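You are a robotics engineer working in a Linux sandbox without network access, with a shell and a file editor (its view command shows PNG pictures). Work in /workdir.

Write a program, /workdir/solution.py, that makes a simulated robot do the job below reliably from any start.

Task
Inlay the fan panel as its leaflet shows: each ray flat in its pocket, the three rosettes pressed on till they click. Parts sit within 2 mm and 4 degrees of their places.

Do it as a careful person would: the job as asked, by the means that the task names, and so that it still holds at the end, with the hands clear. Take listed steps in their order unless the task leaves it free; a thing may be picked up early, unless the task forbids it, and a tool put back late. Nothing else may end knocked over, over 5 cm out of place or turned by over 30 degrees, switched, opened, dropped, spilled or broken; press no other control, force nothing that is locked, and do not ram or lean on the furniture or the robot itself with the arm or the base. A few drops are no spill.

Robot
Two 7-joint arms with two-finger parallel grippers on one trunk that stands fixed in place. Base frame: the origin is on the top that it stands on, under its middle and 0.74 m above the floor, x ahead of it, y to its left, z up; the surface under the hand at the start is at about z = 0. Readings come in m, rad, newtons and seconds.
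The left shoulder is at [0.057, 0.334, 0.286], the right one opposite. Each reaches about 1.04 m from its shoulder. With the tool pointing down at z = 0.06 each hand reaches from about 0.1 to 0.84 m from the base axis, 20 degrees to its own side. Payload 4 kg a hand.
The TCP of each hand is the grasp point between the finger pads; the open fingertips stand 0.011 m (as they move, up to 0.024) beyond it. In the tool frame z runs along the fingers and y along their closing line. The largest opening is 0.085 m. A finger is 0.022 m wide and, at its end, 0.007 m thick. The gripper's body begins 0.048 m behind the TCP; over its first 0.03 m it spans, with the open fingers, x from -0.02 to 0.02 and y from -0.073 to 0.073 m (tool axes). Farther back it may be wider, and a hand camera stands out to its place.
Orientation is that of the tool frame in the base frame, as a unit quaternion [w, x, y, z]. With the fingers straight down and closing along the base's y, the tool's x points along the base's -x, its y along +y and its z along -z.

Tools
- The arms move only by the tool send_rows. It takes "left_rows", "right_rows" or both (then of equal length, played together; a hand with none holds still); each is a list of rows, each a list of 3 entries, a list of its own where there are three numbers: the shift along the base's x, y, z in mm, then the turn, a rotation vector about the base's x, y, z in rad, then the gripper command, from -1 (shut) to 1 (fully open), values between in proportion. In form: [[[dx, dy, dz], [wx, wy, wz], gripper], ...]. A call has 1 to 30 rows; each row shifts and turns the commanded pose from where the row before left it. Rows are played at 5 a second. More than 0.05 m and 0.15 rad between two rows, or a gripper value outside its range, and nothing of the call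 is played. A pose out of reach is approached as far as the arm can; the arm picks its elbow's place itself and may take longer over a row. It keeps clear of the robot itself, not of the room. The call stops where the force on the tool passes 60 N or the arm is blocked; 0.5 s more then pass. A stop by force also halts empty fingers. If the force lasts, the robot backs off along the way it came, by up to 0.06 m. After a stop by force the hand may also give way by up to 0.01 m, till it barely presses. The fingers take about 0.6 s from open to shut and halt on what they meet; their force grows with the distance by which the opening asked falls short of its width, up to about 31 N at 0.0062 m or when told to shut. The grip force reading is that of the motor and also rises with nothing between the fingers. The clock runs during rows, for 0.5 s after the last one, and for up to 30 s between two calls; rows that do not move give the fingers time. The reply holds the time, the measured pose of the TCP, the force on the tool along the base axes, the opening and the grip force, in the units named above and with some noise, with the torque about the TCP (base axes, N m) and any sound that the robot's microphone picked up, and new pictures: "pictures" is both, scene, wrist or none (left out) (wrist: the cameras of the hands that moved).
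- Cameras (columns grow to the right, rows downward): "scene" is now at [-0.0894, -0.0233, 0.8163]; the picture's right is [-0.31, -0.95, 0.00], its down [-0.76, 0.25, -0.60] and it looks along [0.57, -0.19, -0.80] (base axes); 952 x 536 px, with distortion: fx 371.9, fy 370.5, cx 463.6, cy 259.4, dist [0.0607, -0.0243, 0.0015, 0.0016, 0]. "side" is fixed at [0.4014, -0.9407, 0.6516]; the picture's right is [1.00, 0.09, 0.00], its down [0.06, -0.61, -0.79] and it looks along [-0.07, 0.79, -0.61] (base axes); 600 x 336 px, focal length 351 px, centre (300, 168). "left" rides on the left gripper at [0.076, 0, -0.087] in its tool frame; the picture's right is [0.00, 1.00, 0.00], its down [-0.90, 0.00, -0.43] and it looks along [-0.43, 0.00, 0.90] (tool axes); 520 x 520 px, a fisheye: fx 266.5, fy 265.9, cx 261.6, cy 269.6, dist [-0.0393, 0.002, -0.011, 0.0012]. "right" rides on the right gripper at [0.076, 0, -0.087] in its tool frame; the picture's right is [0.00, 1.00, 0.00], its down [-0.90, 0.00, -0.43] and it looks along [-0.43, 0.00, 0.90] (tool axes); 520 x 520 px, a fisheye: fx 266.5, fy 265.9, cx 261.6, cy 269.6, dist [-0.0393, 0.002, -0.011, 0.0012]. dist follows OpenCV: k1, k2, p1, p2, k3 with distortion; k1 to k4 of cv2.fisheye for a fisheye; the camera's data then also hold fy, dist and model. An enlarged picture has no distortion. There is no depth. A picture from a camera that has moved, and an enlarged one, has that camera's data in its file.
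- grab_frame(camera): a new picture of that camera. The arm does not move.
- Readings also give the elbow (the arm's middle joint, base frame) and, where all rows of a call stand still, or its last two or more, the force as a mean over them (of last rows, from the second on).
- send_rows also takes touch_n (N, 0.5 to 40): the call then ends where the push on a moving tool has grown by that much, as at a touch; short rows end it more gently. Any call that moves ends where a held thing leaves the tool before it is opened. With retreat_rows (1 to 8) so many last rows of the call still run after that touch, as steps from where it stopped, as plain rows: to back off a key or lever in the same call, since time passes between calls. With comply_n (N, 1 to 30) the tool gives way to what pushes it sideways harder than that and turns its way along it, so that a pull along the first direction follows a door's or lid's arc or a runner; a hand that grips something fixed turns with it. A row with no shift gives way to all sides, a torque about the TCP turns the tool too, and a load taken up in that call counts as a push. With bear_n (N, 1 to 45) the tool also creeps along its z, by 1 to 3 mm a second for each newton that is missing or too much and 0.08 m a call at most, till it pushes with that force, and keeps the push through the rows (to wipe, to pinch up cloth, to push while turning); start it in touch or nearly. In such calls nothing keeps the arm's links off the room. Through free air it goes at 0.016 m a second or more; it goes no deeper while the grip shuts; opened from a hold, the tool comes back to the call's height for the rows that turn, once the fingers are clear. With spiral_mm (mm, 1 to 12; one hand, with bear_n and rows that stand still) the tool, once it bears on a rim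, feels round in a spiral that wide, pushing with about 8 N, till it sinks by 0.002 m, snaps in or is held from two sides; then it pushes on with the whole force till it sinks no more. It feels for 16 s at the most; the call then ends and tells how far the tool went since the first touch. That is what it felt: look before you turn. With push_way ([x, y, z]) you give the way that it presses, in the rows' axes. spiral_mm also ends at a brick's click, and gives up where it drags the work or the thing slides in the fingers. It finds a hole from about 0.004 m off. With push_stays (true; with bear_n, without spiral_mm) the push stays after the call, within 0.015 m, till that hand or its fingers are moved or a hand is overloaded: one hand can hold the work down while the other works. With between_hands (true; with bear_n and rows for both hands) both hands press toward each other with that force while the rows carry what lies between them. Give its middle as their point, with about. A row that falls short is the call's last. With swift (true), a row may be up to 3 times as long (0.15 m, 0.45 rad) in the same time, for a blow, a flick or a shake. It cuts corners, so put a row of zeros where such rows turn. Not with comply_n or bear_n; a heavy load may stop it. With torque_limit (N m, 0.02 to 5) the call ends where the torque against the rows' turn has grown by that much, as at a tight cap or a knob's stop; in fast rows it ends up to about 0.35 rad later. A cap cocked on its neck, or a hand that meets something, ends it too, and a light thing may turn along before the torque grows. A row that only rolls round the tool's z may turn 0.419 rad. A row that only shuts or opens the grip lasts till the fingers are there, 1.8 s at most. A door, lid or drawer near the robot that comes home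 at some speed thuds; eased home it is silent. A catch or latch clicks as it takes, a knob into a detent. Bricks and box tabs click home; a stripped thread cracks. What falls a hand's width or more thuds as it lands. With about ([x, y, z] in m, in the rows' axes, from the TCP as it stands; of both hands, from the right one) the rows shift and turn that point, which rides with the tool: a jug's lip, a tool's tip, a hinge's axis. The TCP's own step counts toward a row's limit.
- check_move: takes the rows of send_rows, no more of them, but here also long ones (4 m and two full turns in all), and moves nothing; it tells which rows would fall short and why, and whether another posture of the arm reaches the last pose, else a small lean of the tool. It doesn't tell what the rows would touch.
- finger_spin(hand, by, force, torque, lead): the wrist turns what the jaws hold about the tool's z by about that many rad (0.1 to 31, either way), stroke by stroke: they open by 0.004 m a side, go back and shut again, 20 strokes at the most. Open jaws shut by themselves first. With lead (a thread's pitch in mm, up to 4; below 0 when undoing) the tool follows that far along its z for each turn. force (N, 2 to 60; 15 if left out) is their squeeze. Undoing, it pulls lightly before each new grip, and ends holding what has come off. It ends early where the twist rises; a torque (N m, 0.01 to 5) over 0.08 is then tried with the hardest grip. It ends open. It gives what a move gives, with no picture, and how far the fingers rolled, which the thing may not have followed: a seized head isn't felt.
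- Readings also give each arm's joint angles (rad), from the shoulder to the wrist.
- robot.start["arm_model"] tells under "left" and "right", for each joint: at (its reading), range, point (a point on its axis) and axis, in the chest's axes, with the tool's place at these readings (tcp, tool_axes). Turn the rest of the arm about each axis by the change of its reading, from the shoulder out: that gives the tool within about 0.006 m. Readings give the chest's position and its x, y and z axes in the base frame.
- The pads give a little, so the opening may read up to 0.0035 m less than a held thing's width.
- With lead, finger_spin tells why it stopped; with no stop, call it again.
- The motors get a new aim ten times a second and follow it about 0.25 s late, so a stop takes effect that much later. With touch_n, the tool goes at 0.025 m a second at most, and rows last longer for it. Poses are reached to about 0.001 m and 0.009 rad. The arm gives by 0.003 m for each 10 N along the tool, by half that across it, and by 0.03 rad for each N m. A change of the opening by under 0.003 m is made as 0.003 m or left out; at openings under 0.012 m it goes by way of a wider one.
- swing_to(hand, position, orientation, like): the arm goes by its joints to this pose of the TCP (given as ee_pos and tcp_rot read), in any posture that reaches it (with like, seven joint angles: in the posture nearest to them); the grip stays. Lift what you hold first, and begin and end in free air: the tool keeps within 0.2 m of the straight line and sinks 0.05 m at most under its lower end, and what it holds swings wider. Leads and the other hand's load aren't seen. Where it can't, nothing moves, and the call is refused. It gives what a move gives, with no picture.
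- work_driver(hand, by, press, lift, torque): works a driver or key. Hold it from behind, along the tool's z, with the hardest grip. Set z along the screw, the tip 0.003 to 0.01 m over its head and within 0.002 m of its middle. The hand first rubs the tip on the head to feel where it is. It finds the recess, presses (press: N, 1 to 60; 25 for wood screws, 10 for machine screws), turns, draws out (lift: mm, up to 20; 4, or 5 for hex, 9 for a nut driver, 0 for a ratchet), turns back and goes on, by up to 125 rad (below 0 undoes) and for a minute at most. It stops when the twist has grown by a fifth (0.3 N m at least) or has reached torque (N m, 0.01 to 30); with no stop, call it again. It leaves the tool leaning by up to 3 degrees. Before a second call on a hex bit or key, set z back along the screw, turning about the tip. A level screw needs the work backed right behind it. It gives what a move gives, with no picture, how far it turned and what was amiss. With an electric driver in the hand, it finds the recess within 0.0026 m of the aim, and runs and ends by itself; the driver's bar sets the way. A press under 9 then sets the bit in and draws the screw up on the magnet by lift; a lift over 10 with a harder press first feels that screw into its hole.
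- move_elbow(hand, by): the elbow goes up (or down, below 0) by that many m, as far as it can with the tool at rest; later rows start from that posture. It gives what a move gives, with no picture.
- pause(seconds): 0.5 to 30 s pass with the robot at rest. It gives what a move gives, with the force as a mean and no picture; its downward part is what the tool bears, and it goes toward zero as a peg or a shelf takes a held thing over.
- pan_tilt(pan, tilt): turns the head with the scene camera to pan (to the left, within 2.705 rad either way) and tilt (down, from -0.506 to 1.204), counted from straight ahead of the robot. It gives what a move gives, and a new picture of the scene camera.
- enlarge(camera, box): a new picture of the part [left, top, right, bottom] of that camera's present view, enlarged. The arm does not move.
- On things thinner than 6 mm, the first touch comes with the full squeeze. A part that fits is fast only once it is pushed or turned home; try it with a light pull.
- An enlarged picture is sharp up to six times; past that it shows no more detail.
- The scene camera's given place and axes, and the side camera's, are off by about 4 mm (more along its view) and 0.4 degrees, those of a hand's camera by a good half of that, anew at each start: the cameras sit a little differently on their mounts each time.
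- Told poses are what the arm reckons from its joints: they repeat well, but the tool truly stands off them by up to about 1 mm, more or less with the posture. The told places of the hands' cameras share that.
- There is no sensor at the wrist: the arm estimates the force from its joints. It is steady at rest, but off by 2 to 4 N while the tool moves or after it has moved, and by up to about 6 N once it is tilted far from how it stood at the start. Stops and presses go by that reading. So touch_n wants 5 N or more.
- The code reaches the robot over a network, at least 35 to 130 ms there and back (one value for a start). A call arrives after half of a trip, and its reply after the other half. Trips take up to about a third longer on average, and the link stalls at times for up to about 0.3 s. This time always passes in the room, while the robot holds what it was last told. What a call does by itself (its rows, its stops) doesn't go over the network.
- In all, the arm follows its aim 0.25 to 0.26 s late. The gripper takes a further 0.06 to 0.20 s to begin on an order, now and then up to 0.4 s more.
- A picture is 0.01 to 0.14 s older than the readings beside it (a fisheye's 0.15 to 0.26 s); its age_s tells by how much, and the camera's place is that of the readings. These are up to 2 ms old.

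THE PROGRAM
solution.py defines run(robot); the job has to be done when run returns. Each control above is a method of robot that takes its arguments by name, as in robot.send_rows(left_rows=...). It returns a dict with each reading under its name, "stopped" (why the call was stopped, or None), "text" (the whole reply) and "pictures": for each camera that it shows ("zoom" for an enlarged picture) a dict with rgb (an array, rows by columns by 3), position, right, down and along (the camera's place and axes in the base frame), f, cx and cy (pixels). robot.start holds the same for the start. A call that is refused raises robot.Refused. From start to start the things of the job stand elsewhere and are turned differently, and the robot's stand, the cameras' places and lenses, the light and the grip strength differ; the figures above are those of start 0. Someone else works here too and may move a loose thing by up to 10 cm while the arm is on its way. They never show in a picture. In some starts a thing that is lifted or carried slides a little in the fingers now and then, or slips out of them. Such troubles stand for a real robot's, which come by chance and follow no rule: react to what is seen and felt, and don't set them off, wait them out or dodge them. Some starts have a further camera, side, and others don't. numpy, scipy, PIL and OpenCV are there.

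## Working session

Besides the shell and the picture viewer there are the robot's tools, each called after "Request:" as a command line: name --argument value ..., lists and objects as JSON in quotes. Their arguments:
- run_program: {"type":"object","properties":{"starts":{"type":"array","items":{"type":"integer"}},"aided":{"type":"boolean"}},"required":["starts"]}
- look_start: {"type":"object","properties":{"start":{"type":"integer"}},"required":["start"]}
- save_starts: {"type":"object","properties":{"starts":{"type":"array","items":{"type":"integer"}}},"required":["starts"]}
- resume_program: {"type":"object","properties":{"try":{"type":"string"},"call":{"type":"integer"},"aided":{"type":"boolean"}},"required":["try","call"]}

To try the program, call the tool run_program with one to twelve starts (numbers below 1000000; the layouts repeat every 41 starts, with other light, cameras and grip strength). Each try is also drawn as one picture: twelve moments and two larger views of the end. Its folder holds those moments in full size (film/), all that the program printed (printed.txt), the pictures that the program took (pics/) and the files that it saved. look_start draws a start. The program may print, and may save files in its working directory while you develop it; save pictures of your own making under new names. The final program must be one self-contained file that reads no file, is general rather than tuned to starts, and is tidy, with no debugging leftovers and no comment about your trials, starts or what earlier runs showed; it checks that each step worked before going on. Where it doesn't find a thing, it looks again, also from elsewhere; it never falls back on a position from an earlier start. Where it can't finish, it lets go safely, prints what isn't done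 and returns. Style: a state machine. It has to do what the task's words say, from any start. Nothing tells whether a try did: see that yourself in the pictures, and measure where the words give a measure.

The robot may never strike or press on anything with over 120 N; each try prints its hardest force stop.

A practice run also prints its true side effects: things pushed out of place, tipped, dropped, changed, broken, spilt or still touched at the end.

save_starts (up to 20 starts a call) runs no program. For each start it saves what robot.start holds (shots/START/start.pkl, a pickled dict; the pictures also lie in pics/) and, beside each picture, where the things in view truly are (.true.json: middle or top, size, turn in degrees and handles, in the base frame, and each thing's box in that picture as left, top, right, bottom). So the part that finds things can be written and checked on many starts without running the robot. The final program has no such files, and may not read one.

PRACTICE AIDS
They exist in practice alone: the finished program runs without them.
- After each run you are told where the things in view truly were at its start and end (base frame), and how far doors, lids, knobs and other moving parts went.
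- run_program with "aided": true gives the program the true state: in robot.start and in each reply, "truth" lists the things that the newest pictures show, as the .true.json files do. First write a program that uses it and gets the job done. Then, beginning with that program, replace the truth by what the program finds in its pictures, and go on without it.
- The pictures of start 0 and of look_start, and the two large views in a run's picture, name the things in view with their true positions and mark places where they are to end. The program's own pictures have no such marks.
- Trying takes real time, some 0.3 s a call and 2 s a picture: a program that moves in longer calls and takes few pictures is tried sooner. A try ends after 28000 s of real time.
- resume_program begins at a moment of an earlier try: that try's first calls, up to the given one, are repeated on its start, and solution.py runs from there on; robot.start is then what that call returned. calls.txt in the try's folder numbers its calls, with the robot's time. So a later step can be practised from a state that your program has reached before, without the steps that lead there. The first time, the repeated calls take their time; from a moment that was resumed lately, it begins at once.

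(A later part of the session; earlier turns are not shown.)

View /workdir/v2.png

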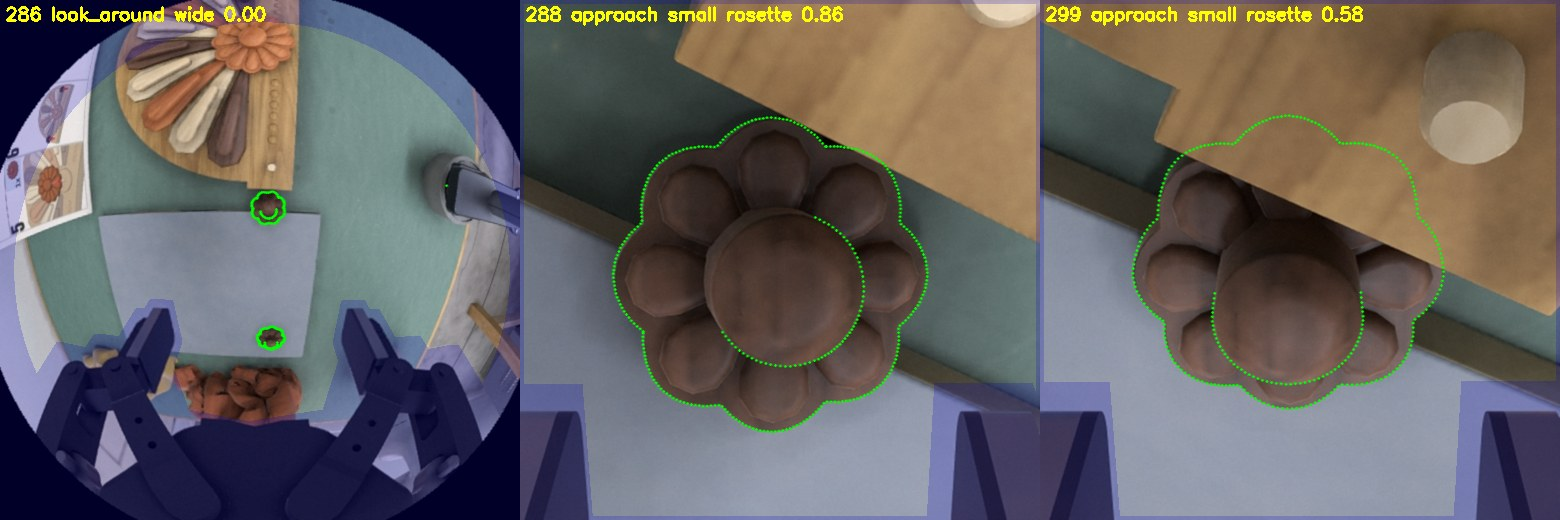

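View /workdir/v.png

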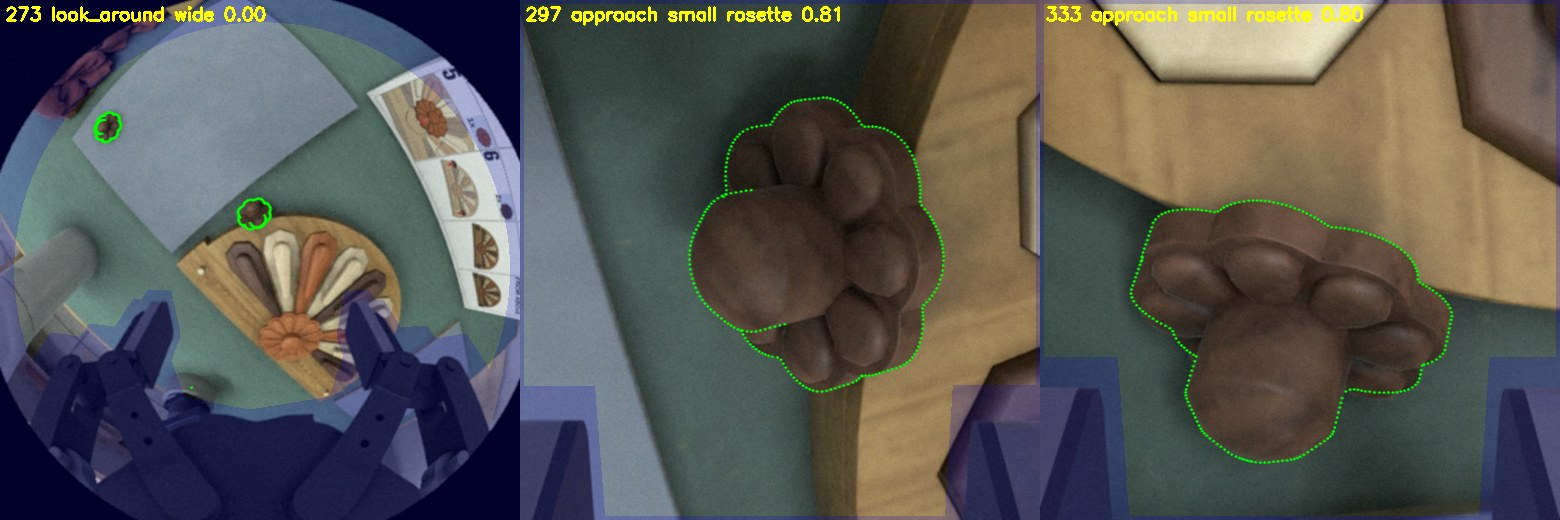

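Request:
run_program --starts '[236,237,238,239,240,241,242,243,244,245,246,247]'

```text
start 236: the program ran to its end; ended at 526 s after 352 calls; force stops 0; side effects: none; picture: runs/063_start236/film.png
truly, at the start (base frame, m): fan panel middle [0.348, -0.092, 0.021], turned -93.0 degrees; walnut ray middle [0.355, 0.19, 0.021], turned -90.0 degrees; lime ray middle [0.245, -0.383, 0.021], turned 90.0 degrees; cherry ray middle [0.235, 0.19, 0.021], turned -90.0 degrees; lime ray middle [0.415, 0.19, 0.021], turned 90.0 degrees; walnut ray middle [0.385, -0.383, 0.021], turned 90.0 degrees; lime ray middle [0.505, -0.456, 0.021], turned 104.0 degrees; cherry ray middle [0.315, -0.383, 0.021], turned -90.0 degrees; lime ray middle [0.295, 0.19, 0.021], turned 90.0 degrees; walnut ray middle [0.519, 0.192, 0.021], turned 171.0 degrees; large rosette middle [0.291, -0.527, 0.02], turned -123.0 degrees; small rosette middle [0.255, 0.31, 0.02], turned -90.0 degrees; small rosette middle [0.433, 0.32, 0.02], turned 4.0 degrees; ray board middle [0.355, 0.235, 0.005], turned -90.0 degrees; fan panel leaflet middle [0.625, -0.08, 0.133], turned -91.0 degrees; duster middle [0.557, 0.442, 0.018], its own corners [[0.616, 0.499, 0.003], [0.659, 0.422, 0.007], [0.42, 0.39, 0.001], [0.588, 0.515, 0.009]], 31% lying open
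truly, at the end (base frame, m): fan panel middle [0.348, -0.092, 0.021], turned -94.0 degrees; walnut ray middle [0.297, -0.187, 0.032], turned -84.0 degrees; lime ray middle [0.382, -0.06, 0.032], turned 16.0 degrees; cherry ray middle [0.367, -0.029, 0.032], turned 36.0 degrees; lime ray middle [0.342, -0.005, 0.032], turned 56.0 degrees; walnut ray middle [0.386, -0.094, 0.032], turned -4.0 degrees; lime ray middle [0.331, -0.177, 0.032], turned -63.0 degrees; cherry ray middle [0.359, -0.157, 0.032], turned -44.0 degrees; lime ray middle [0.378, -0.128, 0.032], turned -24.0 degrees; walnut ray middle [0.31, 0.009, 0.032], turned 76.0 degrees; large rosette middle [0.287, -0.088, 0.043], turned -123.0 degrees; small rosette middle [0.25, -0.244, 0.039], turned -47.0 degrees; small rosette middle [0.269, 0.071, 0.039], turned -3.0 degrees; orange t-shirt middle [0.291, 0.477, 0.043], its own corners (two of the hem, then the upper outer ends) [[0.3, 0.383, 0.004], [0.274, 0.487, 0.002], [0.419, 0.397, 0.011], [0.225, 0.412, 0.001]], the middle of its top edge [0.324, 0.587, 0.004], 12% lying open; rosette board middle [0.355, -0.435, 0.005], turned -90.0 degrees; duster middle [0.557, 0.442, 0.018], its own corners [[0.616, 0.499, 0.003], [0.659, 0.422, 0.007], [0.42, 0.39, 0.001], [0.588, 0.515, 0.009]], 31% lying open
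The fan panel is inlaid.

start 237: the program ran to its end; ended at 595 s after 365 calls; force stops 0; side effects: none; picture: runs/063_start237/film.png
truly, at the start (base frame, m): fan panel middle [0.299, -0.098, 0.021], turned -86.0 degrees; walnut ray middle [0.351, 0.191, 0.021], turned -88.0 degrees; lime ray middle [0.211, -0.367, 0.021], turned 53.0 degrees; cherry ray middle [0.231, 0.187, 0.021], turned -88.0 degrees; lime ray middle [0.411, 0.192, 0.021], turned 92.0 degrees; walnut ray middle [0.388, -0.451, 0.021], turned 85.0 degrees; lime ray middle [0.545, -0.4, 0.017], turned 14.0 degrees; cherry ray middle [0.315, -0.383, 0.021], turned -90.0 degrees; lime ray middle [0.291, 0.188, 0.021], turned 92.0 degrees; walnut ray middle [0.525, 0.245, 0.018], turned -166.0 degrees; large rosette middle [0.244, -0.564, 0.019], turned -100.0 degrees; small rosette middle [0.25, 0.294, 0.02], turned -59.0 degrees; small rosette middle [0.337, 0.31, 0.02], turned -88.0 degrees; fan panel leaflet middle [0.634, -0.098, 0.133], turned -90.0 degrees; ray board middle [0.35, 0.236, 0.005], turned -88.0 degrees; duster middle [0.557, 0.442, 0.018], its own corners [[0.616, 0.499, 0.003], [0.659, 0.422, 0.007], [0.42, 0.39, 0.001], [0.587, 0.515, 0.009]], 31% lying open
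truly, at the end (base frame, m): fan panel middle [0.3, -0.098, 0.021], turned -86.0 degrees; walnut ray middle [0.338, -0.095, 0.032], turned 4.0 degrees; lime ray middle [0.334, -0.13, 0.032], turned -16.0 degrees; cherry ray middle [0.311, -0.033, 0.032], turned 44.0 degrees; lime ray middle [0.33, -0.062, 0.032], turned 24.0 degrees; walnut ray middle [0.262, -0.198, 0.032], turned -77.0 degrees; lime ray middle [0.294, -0.184, 0.032], turned -57.0 degrees; cherry ray middle [0.318, -0.161, 0.032], turned -37.0 degrees; lime ray middle [0.283, -0.012, 0.032], turned 64.0 degrees; walnut ray middle [0.25, -0.002, 0.032], turned 84.0 degrees; large rosette middle [0.238, -0.101, 0.043], turned -86.0 degrees; small rosette middle [0.221, -0.261, 0.039], turned -42.0 degrees; small rosette middle [0.202, 0.055, 0.039], turned -86.0 degrees; orange t-shirt middle [0.291, 0.477, 0.043], its own corners (two of the hem, then the upper outer ends) [[0.3, 0.383, 0.004], [0.274, 0.487, 0.002], [0.419, 0.397, 0.011], [0.225, 0.412, 0.001]], the middle of its top edge [0.324, 0.587, 0.004], 12% lying open; rosette board middle [0.355, -0.435, 0.005], turned -90.0 degrees; duster middle [0.557, 0.442, 0.018], its own corners [[0.616, 0.499, 0.003], [0.659, 0.422, 0.007], [0.42, 0.39, 0.001], [0.587, 0.515, 0.009]], 31% lying open
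A part has slipped out of the left hand.
The fan panel is inlaid.

start 238: the program ran to its end; ended at 525 s after 347 calls; force stops 0; side effects: none; picture: runs/063_start238/film.png
truly, at the start (base frame, m): fan panel middle [0.371, -0.102, 0.021], turned -83.0 degrees; walnut ray middle [0.355, 0.19, 0.021], turned -90.0 degrees; lime ray middle [0.245, -0.383, 0.021], turned 90.0 degrees; cherry ray middle [0.235, 0.19, 0.021], turned -90.0 degrees; lime ray middle [0.415, 0.19, 0.021], turned 90.0 degrees; walnut ray middle [0.385, -0.383, 0.021], turned 90.0 degrees; lime ray middle [0.516, -0.433, 0.019], turned -85.0 degrees; cherry ray middle [0.315, -0.383, 0.021], turned -90.0 degrees; lime ray middle [0.295, 0.19, 0.021], turned 90.0 degrees; walnut ray middle [0.475, 0.19, 0.021], turned -90.0 degrees; large rosette middle [0.198, -0.522, 0.02], turned -65.0 degrees; small rosette middle [0.236, 0.304, 0.02], turned -80.0 degrees; small rosette middle [0.324, 0.316, 0.02], turned 113.0 degrees; ray board middle [0.355, 0.235, 0.005], turned -90.0 degrees; fan panel leaflet middle [0.62, -0.1, 0.133], turned -90.0 degrees; rosette board middle [0.355, -0.435, 0.005], turned -90.0 degrees
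truly, at the end (base frame, m): fan panel middle [0.371, -0.102, 0.021], turned -83.0 degrees; walnut ray middle [0.339, -0.205, 0.032], turned -73.0 degrees; lime ray middle [0.407, -0.132, 0.032], turned -14.0 degrees; cherry ray middle [0.379, -0.036, 0.032], turned 47.0 degrees; lime ray middle [0.399, -0.064, 0.032], turned 27.0 degrees; walnut ray middle [0.316, -0.009, 0.032], turned 87.0 degrees; lime ray middle [0.37, -0.189, 0.032], turned -53.0 degrees; cherry ray middle [0.394, -0.164, 0.032], turned -33.0 degrees; lime ray middle [0.35, -0.017, 0.032], turned 67.0 degrees; walnut ray middle [0.409, -0.097, 0.032], turned 7.0 degrees; large rosette middle [0.31, -0.109, 0.043], turned -53.0 degrees; small rosette middle [0.302, -0.269, 0.039], turned -174.0 degrees; small rosette middle [0.265, 0.045, 0.039], turned 97.0 degrees; orange t-shirt middle [0.291, 0.477, 0.043], its own corners (two of the hem, then the upper outer ends) [[0.3, 0.383, 0.004], [0.274, 0.487, 0.002], [0.419, 0.397, 0.011], [0.225, 0.412, 0.001]], the middle of its top edge [0.324, 0.587, 0.004], 12% lying open; rosette board middle [0.355, -0.435, 0.005], turned -90.0 degrees; duster middle [0.557, 0.442, 0.018], its own corners [[0.616, 0.499, 0.003], [0.659, 0.422, 0.007], [0.42, 0.39, 0.001], [0.587, 0.515, 0.009]], 31% lying open
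The fan panel is inlaid.

start 239: the program ran to its end; ended at 565 s after 350 calls; force stops 0; side effects: none; picture: runs/063_start239/film.png
truly, at the start (base frame, m): fan panel middle [0.271, -0.043, 0.021], turned -90.0 degrees; walnut ray middle [0.305, 0.24, 0.021], turned -90.0 degrees; lime ray middle [0.195, -0.333, 0.021], turned 90.0 degrees; cherry ray middle [0.185, 0.24, 0.021], turned -90.0 degrees; lime ray middle [0.365, 0.24, 0.021], turned 90.0 degrees; walnut ray middle [0.359, -0.46, 0.021], turned -155.0 degrees; lime ray middle [0.447, -0.356, 0.021], turned 15.0 degrees; cherry ray middle [0.294, -0.334, 0.021], turned -171.0 degrees; lime ray middle [0.245, 0.24, 0.021], turned 90.0 degrees; walnut ray middle [0.425, 0.24, 0.021], turned -90.0 degrees; large rosette middle [0.193, -0.503, 0.02], turned -14.0 degrees; small rosette middle [0.213, 0.342, 0.02], turned 169.0 degrees; small rosette middle [0.316, 0.356, 0.02], turned -152.0 degrees; duster middle [0.507, 0.492, 0.018], its own corners [[0.566, 0.549, 0.003], [0.609, 0.472, 0.007], [0.37, 0.44, 0.001], [0.537, 0.565, 0.009]], 31% lying open; fan panel leaflet middle [0.577, -0.035, 0.133], turned -91.0 degrees; ray board middle [0.305, 0.285, 0.005], turned -90.0 degrees
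truly, at the end (base frame, m): fan panel middle [0.271, -0.043, 0.021], turned -90.0 degrees; walnut ray middle [0.227, 0.054, 0.032], turned 80.0 degrees; lime ray middle [0.304, -0.077, 0.032], turned -20.0 degrees; cherry ray middle [0.287, -0.107, 0.032], turned -40.0 degrees; lime ray middle [0.303, -0.009, 0.032], turned 20.0 degrees; walnut ray middle [0.228, -0.142, 0.032], turned -80.0 degrees; lime ray middle [0.261, -0.13, 0.032], turned -60.0 degrees; cherry ray middle [0.286, 0.021, 0.032], turned 40.0 degrees; lime ray middle [0.259, 0.043, 0.032], turned 60.0 degrees; walnut ray middle [0.31, -0.043, 0.032], turned 0.0 degrees; large rosette middle [0.21, -0.044, 0.043], turned 0.0 degrees; small rosette middle [0.184, -0.202, 0.039], turned -180.0 degrees; small rosette middle [0.182, 0.114, 0.039], turned -134.0 degrees; orange t-shirt middle [0.241, 0.527, 0.043], its own corners (two of the hem, then the upper outer ends) [[0.25, 0.433, 0.004], [0.224, 0.537, 0.002], [0.369, 0.447, 0.011], [0.175, 0.462, 0.001]], the middle of its top edge [0.274, 0.637, 0.004], 12% lying open; duster middle [0.507, 0.492, 0.018], its own corners [[0.566, 0.549, 0.003], [0.609, 0.472, 0.007], [0.37, 0.44, 0.001], [0.537, 0.565, 0.009]], 31% lying open; rosette board middle [0.305, -0.385, 0.005], turned -90.0 degrees
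The fan panel is inlaid.

start 240: the program ran to its end; ended at 573 s after 371 calls; force stops 0; side effects: none; picture: runs/063_start240/film.png
truly, at the start (base frame, m): fan panel middle [0.356, -0.046, 0.021], turned -91.0 degrees; walnut ray middle [0.35, 0.238, 0.021], turned -89.0 degrees; lime ray middle [0.245, -0.333, 0.021], turned 90.0 degrees; cherry ray middle [0.23, 0.236, 0.021], turned -89.0 degrees; lime ray middle [0.41, 0.239, 0.021], turned 91.0 degrees; walnut ray middle [0.385, -0.333, 0.021], turned 90.0 degrees; lime ray middle [0.517, -0.403, 0.021], turned 152.0 degrees; cherry ray middle [0.315, -0.333, 0.021], turned -90.0 degrees; lime ray middle [0.29, 0.236, 0.021], turned 91.0 degrees; walnut ray middle [0.482, 0.279, 0.021], turned 90.0 degrees; large rosette middle [0.364, -0.497, 0.02], turned 173.0 degrees; small rosette middle [0.248, 0.356, 0.02], turned -89.0 degrees; small rosette middle [0.338, 0.358, 0.02], turned -89.0 degrees; ray board middle [0.349, 0.283, 0.005], turned -89.0 degrees; fan panel leaflet middle [0.629, 0.005, 0.133], turned -91.0 degrees; orange t-shirt middle [0.291, 0.527, 0.043], its own corners (two of the hem, then the upper outer ends) [[0.3, 0.433, 0.004], [0.274, 0.537, 0.002], [0.419, 0.447, 0.011], [0.225, 0.462, 0.001]], the middle of its top edge [0.324, 0.637, 0.004], 12% lying open
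truly, at the end (base frame, m): fan panel middle [0.356, -0.046, 0.021], turned -91.0 degrees; walnut ray middle [0.395, -0.048, 0.032], turned -1.0 degrees; lime ray middle [0.39, -0.013, 0.032], turned 19.0 degrees; cherry ray middle [0.37, -0.111, 0.032], turned -41.0 degrees; lime ray middle [0.347, 0.041, 0.032], turned 59.0 degrees; walnut ray middle [0.31, -0.144, 0.032], turned -81.0 degrees; lime ray middle [0.343, -0.132, 0.032], turned -62.0 degrees; cherry ray middle [0.373, 0.018, 0.032], turned 39.0 degrees; lime ray middle [0.388, -0.081, 0.032], turned -21.0 degrees; walnut ray middle [0.315, 0.053, 0.032], turned 79.0 degrees; large rosette middle [0.295, -0.045, 0.043], turned 179.0 degrees; small rosette middle [0.264, -0.202, 0.039], turned -45.0 degrees; small rosette middle [0.272, 0.114, 0.039], turned -92.0 degrees; orange t-shirt middle [0.291, 0.527, 0.043], its own corners (two of the hem, then the upper outer ends) [[0.3, 0.433, 0.004], [0.274, 0.537, 0.002], [0.419, 0.447, 0.011], [0.225, 0.462, 0.001]], the middle of its top edge [0.324, 0.637, 0.004], 12% lying open; duster middle [0.557, 0.492, 0.018], its own corners [[0.616, 0.549, 0.003], [0.659, 0.472, 0.007], [0.42, 0.44, 0.001], [0.588, 0.565, 0.009]], 31% lying open; rosette board middle [0.355, -0.385, 0.005], turned -90.0 degrees
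A part has slipped out of the left hand.
The fan panel is inlaid.

start 241: the program ran to its end; ended at 538 s after 347 calls; force stops 0; side effects: none; picture: runs/063_start241/film.png
truly, at the start (base frame, m): fan panel middle [0.321, -0.049, 0.021], turned -89.0 degrees; walnut ray middle [0.355, 0.24, 0.021], turned -90.0 degrees; lime ray middle [0.245, -0.333, 0.021], turned 90.0 degrees; cherry ray middle [0.235, 0.24, 0.021], turned -90.0 degrees; lime ray middle [0.415, 0.24, 0.021], turned 90.0 degrees; walnut ray middle [0.385, -0.333, 0.021], turned 90.0 degrees; lime ray middle [0.502, -0.33, 0.021], turned 150.0 degrees; cherry ray middle [0.315, -0.333, 0.021], turned -90.0 degrees; lime ray middle [0.295, 0.24, 0.021], turned 90.0 degrees; walnut ray middle [0.481, 0.211, 0.021], turned 94.0 degrees; large rosette middle [0.29, -0.498, 0.02], turned 179.0 degrees; small rosette middle [0.413, 0.357, 0.02], turned 53.0 degrees; small rosette middle [0.301, 0.343, 0.02], turned -115.0 degrees; fan panel leaflet middle [0.622, -0.048, 0.133], turned -90.0 degrees; ray board middle [0.355, 0.285, 0.005], turned -90.0 degrees; duster middle [0.557, 0.492, 0.018], its own corners [[0.616, 0.549, 0.003], [0.659, 0.472, 0.007], [0.42, 0.44, 0.001], [0.588, 0.565, 0.009]], 31% lying open
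truly, at the end (base frame, m): fan panel middle [0.322, -0.049, 0.021], turned -89.0 degrees; walnut ray middle [0.36, -0.048, 0.032], turned 1.0 degrees; lime ray middle [0.355, -0.083, 0.032], turned -19.0 degrees; cherry ray middle [0.336, 0.015, 0.032], turned 41.0 degrees; lime ray middle [0.309, 0.037, 0.032], turned 61.0 degrees; walnut ray middle [0.28, -0.148, 0.032], turned -79.0 degrees; lime ray middle [0.312, -0.135, 0.032], turned -59.0 degrees; cherry ray middle [0.338, -0.113, 0.032], turned -39.0 degrees; lime ray middle [0.353, -0.015, 0.032], turned 21.0 degrees; walnut ray middle [0.276, 0.048, 0.032], turned 81.0 degrees; large rosette middle [0.26, -0.05, 0.043], turned -179.0 degrees; small rosette middle [0.23, 0.107, 0.039], turned 46.0 degrees; small rosette middle [0.237, -0.209, 0.039], turned -89.0 degrees; orange t-shirt middle [0.291, 0.527, 0.043], its own corners (two of the hem, then the upper outer ends) [[0.3, 0.433, 0.004], [0.274, 0.537, 0.002], [0.419, 0.447, 0.011], [0.225, 0.462, 0.001]], the middle of its top edge [0.324, 0.637, 0.004], 12% lying open; duster middle [0.557, 0.492, 0.018], its own corners [[0.616, 0.549, 0.003], [0.659, 0.472, 0.007], [0.42, 0.44, 0.001], [0.588, 0.565, 0.009]], 31% lying open; rosette board middle [0.355, -0.385, 0.005], turned -90.0 degrees
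The fan panel is inlaid.

start 242: the program ran to its end; ended at 552 s after 355 calls; force stops 0; side effects: none; picture: runs/063_start242/film.png
truly, at the start (base frame, m): fan panel middle [0.323, -0.043, 0.021], turned -87.0 degrees; walnut ray middle [0.355, 0.24, 0.021], turned -90.0 degrees; lime ray middle [0.241, -0.323, 0.021], turned 90.0 degrees; cherry ray middle [0.235, 0.24, 0.021], turned -90.0 degrees; lime ray middle [0.415, 0.24, 0.021], turned 90.0 degrees; walnut ray middle [0.381, -0.322, 0.021], turned 90.0 degrees; lime ray middle [0.494, -0.414, 0.021], turned 135.0 degrees; cherry ray middle [0.311, -0.322, 0.021], turned -90.0 degrees; lime ray middle [0.295, 0.24, 0.021], turned 90.0 degrees; walnut ray middle [0.487, 0.294, 0.021], turned 82.0 degrees; large rosette middle [0.354, -0.476, 0.02], turned 68.0 degrees; small rosette middle [0.286, 0.369, 0.02], turned 73.0 degrees; small rosette middle [0.373, 0.343, 0.02], turned 12.0 degrees; fan panel leaflet middle [0.62, -0.05, 0.133], turned -90.0 degrees; ray board middle [0.355, 0.285, 0.005], turned -90.0 degrees; rosette board middle [0.351, -0.374, 0.005], turned -90.0 degrees
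truly, at the end (base frame, m): fan panel middle [0.323, -0.043, 0.021], turned -87.0 degrees; walnut ray middle [0.362, -0.041, 0.032], turned 3.0 degrees; lime ray middle [0.357, -0.075, 0.032], turned -17.0 degrees; cherry ray middle [0.335, 0.022, 0.032], turned 43.0 degrees; lime ray middle [0.307, 0.043, 0.032], turned 63.0 degrees; walnut ray middle [0.284, -0.143, 0.032], turned -77.0 degrees; lime ray middle [0.316, -0.13, 0.032], turned -57.0 degrees; cherry ray middle [0.342, -0.106, 0.032], turned -37.0 degrees; lime ray middle [0.353, -0.007, 0.032], turned 23.0 degrees; walnut ray middle [0.274, 0.053, 0.032], turned 83.0 degrees; large rosette middle [0.262, -0.046, 0.043], turned 63.0 degrees; small rosette middle [0.243, -0.205, 0.039], turned 93.0 degrees; small rosette middle [0.226, 0.11, 0.039], turned 3.0 degrees; orange t-shirt middle [0.291, 0.527, 0.043], its own corners (two of the hem, then the upper outer ends) [[0.3, 0.433, 0.004], [0.274, 0.537, 0.002], [0.419, 0.447, 0.011], [0.225, 0.462, 0.001]], the middle of its top edge [0.324, 0.637, 0.004], 12% lying open; duster middle [0.557, 0.492, 0.018], its own corners [[0.616, 0.549, 0.003], [0.659, 0.472, 0.007], [0.42, 0.44, 0.001], [0.588, 0.565, 0.009]], 31% lying open; rosette board middle [0.351, -0.374, 0.005], turned -90.0 degrees
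The fan panel is inlaid.

start 243: the program ran to its end; ended at 528 s after 314 calls; force stops 0; side effects: none; picture: runs/063_start243/film.png
truly, at the start (base frame, m): fan panel middle [0.255, 0.058, 0.021], turned -88.0 degrees; walnut ray middle [0.305, 0.34, 0.021], turned -90.0 degrees; lime ray middle [0.195, -0.233, 0.021], turned 90.0 degrees; cherry ray middle [0.185, 0.34, 0.021], turned -90.0 degrees; lime ray middle [0.365, 0.34, 0.021], turned 90.0 degrees; walnut ray middle [0.335, -0.233, 0.021], turned 90.0 degrees; lime ray middle [0.466, -0.31, 0.02], turned 61.0 degrees; cherry ray middle [0.265, -0.233, 0.021], turned -90.0 degrees; lime ray middle [0.245, 0.34, 0.021], turned 90.0 degrees; walnut ray middle [0.425, 0.34, 0.021], turned -90.0 degrees; large rosette middle [0.223, -0.372, 0.02], turned 70.0 degrees; small rosette middle [0.205, 0.46, 0.02], turned -90.0 degrees; small rosette middle [0.295, 0.445, 0.02], turned -10.0 degrees; fan panel leaflet middle [0.573, 0.119, 0.133], turned -90.0 degrees; duster middle [0.507, 0.592, 0.018], its own corners [[0.566, 0.649, 0.003], [0.608, 0.572, 0.007], [0.37, 0.54, 0.001], [0.537, 0.665, 0.009]], 31% lying open; ray board middle [0.305, 0.385, 0.005], turned -90.0 degrees
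truly, at the end (base frame, m): fan panel middle [0.255, 0.058, 0.021], turned -88.0 degrees; walnut ray middle [0.293, 0.06, 0.032], turned 2.0 degrees; lime ray middle [0.195, -0.233, 0.021], turned 90.0 degrees; cherry ray middle [0.18, 0.37, 0.021], turned -90.0 degrees; lime ray middle [0.365, 0.34, 0.021], turned 90.0 degrees; walnut ray middle [0.207, 0.155, 0.032], turned 82.0 degrees; lime ray middle [0.466, -0.31, 0.019], turned 61.0 degrees; cherry ray middle [0.267, 0.123, 0.032], turned 42.0 degrees; lime ray middle [0.245, 0.34, 0.021], turned 90.0 degrees; walnut ray middle [0.214, -0.041, 0.032], turned -78.0 degrees; large rosette middle [0.223, -0.372, 0.02], turned 70.0 degrees; small rosette middle [0.205, 0.46, 0.02], turned -90.0 degrees; small rosette middle [0.295, 0.445, 0.02], turned -10.0 degrees; duster middle [0.507, 0.592, 0.018], its own corners [[0.566, 0.649, 0.003], [0.608, 0.572, 0.007], [0.369, 0.542, 0.001], [0.537, 0.665, 0.009]], 31% lying open; orange t-shirt middle [0.243, 0.635, 0.039], its own corners (two of the hem, then the upper outer ends) [[0.25, 0.533, 0.004], [0.223, 0.638, 0.002], [0.37, 0.55, 0.012], [0.174, 0.562, 0.001]], the middle of its top edge [0.273, 0.738, 0.004], 13% lying open; ray board middle [0.305, 0.385, 0.005], turned -90.0 degrees
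Stopping: no part for the cherry ray in pocket 3 is in sight and in reach
Not done: lime ray in pocket 2, cherry ray in pocket 3, lime ray in pocket 4, lime ray in pocket 6, lime ray in pocket 8, large rosette, right small rosette, left small rosette

start 244: the program ran to its end; ended at 601 s after 394 calls; force stops 0; side effects: none; picture: runs/063_start244/film.png
truly, at the start (base frame, m): fan panel middle [0.31, 0.013, 0.021], turned -92.0 degrees; walnut ray middle [0.355, 0.29, 0.021], turned -90.0 degrees; lime ray middle [0.245, -0.283, 0.021], turned 90.0 degrees; cherry ray middle [0.235, 0.29, 0.021], turned -90.0 degrees; lime ray middle [0.415, 0.29, 0.021], turned 90.0 degrees; walnut ray middle [0.385, -0.283, 0.021], turned 90.0 degrees; lime ray middle [0.499, -0.345, 0.021], turned 134.0 degrees; cherry ray middle [0.315, -0.283, 0.021], turned -90.0 degrees; lime ray middle [0.295, 0.29, 0.021], turned 90.0 degrees; walnut ray middle [0.485, 0.319, 0.021], turned 84.0 degrees; large rosette middle [0.304, -0.441, 0.02], turned -41.0 degrees; small rosette middle [0.255, 0.41, 0.02], turned -90.0 degrees; small rosette middle [0.412, 0.406, 0.02], turned -125.0 degrees; fan panel leaflet middle [0.629, 0.014, 0.133], turned -90.0 degrees; duster middle [0.557, 0.542, 0.018], its own corners [[0.616, 0.599, 0.003], [0.659, 0.522, 0.007], [0.42, 0.49, 0.001], [0.588, 0.615, 0.009]], 31% lying open; ray board middle [0.355, 0.335, 0.005], turned -90.0 degrees
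truly, at the end (base frame, m): fan panel middle [0.31, 0.013, 0.021], turned -92.0 degrees; walnut ray middle [0.349, 0.012, 0.032], turned -1.0 degrees; lime ray middle [0.343, 0.046, 0.032], turned 19.0 degrees; cherry ray middle [0.324, -0.052, 0.032], turned -41.0 degrees; lime ray middle [0.301, 0.1, 0.032], turned 58.0 degrees; walnut ray middle [0.264, -0.084, 0.032], turned -82.0 degrees; lime ray middle [0.296, -0.073, 0.032], turned -61.0 degrees; cherry ray middle [0.327, 0.076, 0.032], turned 38.0 degrees; lime ray middle [0.342, -0.022, 0.032], turned -22.0 degrees; walnut ray middle [0.269, 0.112, 0.032], turned 79.0 degrees; large rosette middle [0.249, 0.014, 0.043], turned -31.0 degrees; small rosette middle [0.226, 0.173, 0.039], turned -136.0 degrees; small rosette middle [0.218, -0.143, 0.039], turned -137.0 degrees; orange t-shirt middle [0.291, 0.577, 0.043], its own corners (two of the hem, then the upper outer ends) [[0.3, 0.483, 0.004], [0.274, 0.587, 0.002], [0.419, 0.497, 0.011], [0.225, 0.512, 0.001]], the middle of its top edge [0.324, 0.687, 0.004], 12% lying open; duster middle [0.557, 0.542, 0.018], its own corners [[0.616, 0.599, 0.003], [0.659, 0.522, 0.007], [0.42, 0.49, 0.001], [0.588, 0.615, 0.009]], 31% lying open; ray board middle [0.355, 0.335, 0.005], turned -90.0 degrees
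A part has slipped out of the right hand.
A part has slipped out of the right hand.
The fan panel is inlaid.

start 245: the program ran to its end; ended at 510 s after 336 calls; force stops 0; side effects: none; picture: runs/063_start245/film.png
truly, at the start (base frame, m): fan panel middle [0.351, -0.152, 0.021], turned -91.0 degrees; walnut ray middle [0.355, 0.14, 0.021], turned -90.0 degrees; lime ray middle [0.21, -0.417, 0.021], turned -18.0 degrees; cherry ray middle [0.19, 0.098, 0.021], turned -12.0 degrees; lime ray middle [0.415, 0.14, 0.021], turned 90.0 degrees; walnut ray middle [0.526, -0.457, 0.016], turned -95.0 degrees; lime ray middle [0.439, -0.42, 0.021], turned 90.0 degrees; cherry ray middle [0.358, -0.493, 0.021], turned 71.0 degrees; lime ray middle [0.295, 0.14, 0.021], turned 90.0 degrees; walnut ray middle [0.457, 0.263, 0.021], turned 6.0 degrees; large rosette middle [0.223, -0.593, 0.02], turned 74.0 degrees; small rosette middle [0.255, 0.26, 0.02], turned -90.0 degrees; small rosette middle [0.319, 0.253, 0.02], turned 101.0 degrees; fan panel leaflet middle [0.62, -0.15, 0.133], turned -90.0 degrees; ray board middle [0.355, 0.185, 0.005], turned -90.0 degrees; duster middle [0.557, 0.392, 0.018], its own corners [[0.616, 0.449, 0.003], [0.659, 0.372, 0.007], [0.42, 0.34, 0.001], [0.587, 0.465, 0.009]], 31% lying open
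truly, at the end (base frame, m): fan panel middle [0.351, -0.151, 0.021], turned -91.0 degrees; walnut ray middle [0.306, -0.249, 0.032], turned -81.0 degrees; lime ray middle [0.384, -0.186, 0.032], turned -21.0 degrees; cherry ray middle [0.366, -0.216, 0.032], turned -41.0 degrees; lime ray middle [0.342, -0.065, 0.032], turned 59.0 degrees; walnut ray middle [0.39, -0.152, 0.032], turned -1.0 degrees; lime ray middle [0.338, -0.237, 0.032], turned -61.0 degrees; cherry ray middle [0.368, -0.087, 0.032], turned 39.0 degrees; lime ray middle [0.385, -0.118, 0.032], turned 19.0 degrees; walnut ray middle [0.309, -0.052, 0.032], turned 79.0 degrees; large rosette middle [0.29, -0.15, 0.043], turned 89.0 degrees; small rosette middle [0.261, -0.308, 0.039], turned -91.0 degrees; small rosette middle [0.266, 0.008, 0.039], turned 89.0 degrees; rosette board middle [0.355, -0.485, 0.005], turned -90.0 degrees; orange t-shirt middle [0.291, 0.427, 0.043], its own corners (two of the hem, then the upper outer ends) [[0.3, 0.333, 0.004], [0.274, 0.437, 0.002], [0.419, 0.347, 0.011], [0.225, 0.362, 0.001]], the middle of its top edge [0.324, 0.537, 0.004], 12% lying open; duster middle [0.557, 0.392, 0.018], its own corners [[0.616, 0.449, 0.003], [0.659, 0.372, 0.007], [0.42, 0.34, 0.001], [0.587, 0.465, 0.009]], 31% lying open
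The fan panel is inlaid.

start 246: the program ran to its end; ended at 540 s after 357 calls; force stops 0; side effects: none; picture: runs/063_start246/film.png
truly, at the start (base frame, m): fan panel middle [0.322, -0.054, 0.021], turned -87.0 degrees; walnut ray middle [0.355, 0.24, 0.021], turned -90.0 degrees; lime ray middle [0.245, -0.333, 0.021], turned 90.0 degrees; cherry ray middle [0.216, 0.217, 0.021], turned -107.0 degrees; lime ray middle [0.415, 0.24, 0.021], turned 90.0 degrees; walnut ray middle [0.528, -0.365, 0.018], turned -157.0 degrees; lime ray middle [0.408, -0.493, 0.021], turned 58.0 degrees; cherry ray middle [0.315, -0.333, 0.021], turned -90.0 degrees; lime ray middle [0.295, 0.24, 0.021], turned 90.0 degrees; walnut ray middle [0.475, 0.24, 0.021], turned -90.0 degrees; large rosette middle [0.201, -0.472, 0.02], turned 111.0 degrees; small rosette middle [0.255, 0.36, 0.02], turned -90.0 degrees; small rosette middle [0.381, 0.357, 0.02], turned 141.0 degrees; ray board middle [0.355, 0.285, 0.005], turned -90.0 degrees; fan panel leaflet middle [0.62, -0.05, 0.133], turned -90.0 degrees; duster middle [0.557, 0.492, 0.018], its own corners [[0.616, 0.549, 0.003], [0.659, 0.472, 0.007], [0.42, 0.44, 0.001], [0.587, 0.565, 0.009]], 31% lying open
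truly, at the end (base frame, m): fan panel middle [0.323, -0.054, 0.021], turned -87.0 degrees; walnut ray middle [0.361, -0.052, 0.032], turned 3.0 degrees; lime ray middle [0.357, -0.086, 0.032], turned -17.0 degrees; cherry ray middle [0.341, -0.117, 0.032], turned -37.0 degrees; lime ray middle [0.307, 0.032, 0.032], turned 63.0 degrees; walnut ray middle [0.283, -0.154, 0.032], turned -77.0 degrees; lime ray middle [0.315, -0.141, 0.032], turned -57.0 degrees; cherry ray middle [0.335, 0.011, 0.032], turned 43.0 degrees; lime ray middle [0.354, -0.018, 0.032], turned 23.0 degrees; walnut ray middle [0.274, 0.042, 0.032], turned 83.0 degrees; large rosette middle [0.262, -0.057, 0.043], turned 123.0 degrees; small rosette middle [0.242, -0.216, 0.039], turned -42.0 degrees; small rosette middle [0.227, 0.1, 0.039], turned 138.0 degrees; orange t-shirt middle [0.291, 0.527, 0.043], its own corners (two of the hem, then the upper outer ends) [[0.3, 0.433, 0.004], [0.274, 0.537, 0.002], [0.419, 0.447, 0.011], [0.225, 0.462, 0.001]], the middle of its top edge [0.324, 0.637, 0.004], 12% lying open; duster middle [0.557, 0.492, 0.018], its own corners [[0.616, 0.549, 0.003], [0.659, 0.472, 0.007], [0.42, 0.44, 0.001], [0.587, 0.565, 0.009]], 31% lying open; rosette board middle [0.355, -0.385, 0.005], turned -90.0 degrees
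The fan panel is inlaid.

start 247: the program ran to its end; ended at 690 s after 431 calls; force stops 0; side effects: none; picture: runs/063_start247/film.png
truly, at the start (base frame, m): fan panel middle [0.29, -0.149, 0.021], turned -84.0 degrees; walnut ray middle [0.305, 0.14, 0.021], turned -90.0 degrees; lime ray middle [0.195, -0.433, 0.021], turned 90.0 degrees; cherry ray middle [0.185, 0.14, 0.021], turned -90.0 degrees; lime ray middle [0.365, 0.14, 0.021], turned 90.0 degrees; walnut ray middle [0.48, -0.519, 0.015], turned 91.0 degrees; lime ray middle [0.394, -0.482, 0.021], turned 85.0 degrees; cherry ray middle [0.265, -0.433, 0.021], turned -90.0 degrees; lime ray middle [0.245, 0.14, 0.021], turned 90.0 degrees; walnut ray middle [0.425, 0.14, 0.021], turned -90.0 degrees; large rosette middle [0.27, -0.609, 0.02], turned -94.0 degrees; small rosette middle [0.223, 0.25, 0.02], turned 134.0 degrees; small rosette middle [0.295, 0.26, 0.02], turned -90.0 degrees; fan panel leaflet middle [0.574, -0.156, 0.133], turned -90.0 degrees; ray board middle [0.305, 0.185, 0.005], turned -90.0 degrees; duster middle [0.507, 0.392, 0.018], its own corners [[0.566, 0.449, 0.003], [0.609, 0.372, 0.007], [0.37, 0.34, 0.001], [0.538, 0.465, 0.009]], 31% lying open
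truly, at the end (base frame, m): fan panel middle [0.29, -0.149, 0.021], turned -84.0 degrees; walnut ray middle [0.257, -0.251, 0.032], turned -74.0 degrees; lime ray middle [0.288, -0.236, 0.032], turned -54.0 degrees; cherry ray middle [0.312, -0.211, 0.032], turned -34.0 degrees; lime ray middle [0.319, -0.112, 0.032], turned 26.0 degrees; walnut ray middle [0.237, -0.056, 0.032], turned 86.0 degrees; lime ray middle [0.326, -0.18, 0.032], turned -14.0 degrees; cherry ray middle [0.299, -0.083, 0.032], turned 46.0 degrees; lime ray middle [0.271, -0.064, 0.032], turned 66.0 degrees; walnut ray middle [0.328, -0.145, 0.032], turned 6.0 degrees; large rosette middle [0.229, -0.155, 0.043], turned -114.0 degrees; small rosette middle [0.128, -0.32, 0.011], turned -125.0 degrees; small rosette middle [0.187, 0.0, 0.039], turned -84.0 degrees; rosette board middle [0.305, -0.485, 0.005], turned -90.0 degrees; orange t-shirt middle [0.241, 0.427, 0.043], its own corners (two of the hem, then the upper outer ends) [[0.25, 0.333, 0.004], [0.224, 0.437, 0.002], [0.369, 0.347, 0.011], [0.175, 0.362, 0.001]], the middle of its top edge [0.274, 0.537, 0.004], 12% lying open; duster middle [0.507, 0.392, 0.018], its own corners [[0.566, 0.449, 0.003], [0.609, 0.372, 0.007], [0.37, 0.34, 0.001], [0.538, 0.465, 0.009]], 31% lying open
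truly, parts that move: door lever turns from 0 (shut) to 40 (open) degrees: -0 at the start, -0 to -0 on the way, -0 at the end
A part has slipped out of the right hand.
Stopping: no part for the right small rosette is in sight and in reach
Not done: right small rosette
```

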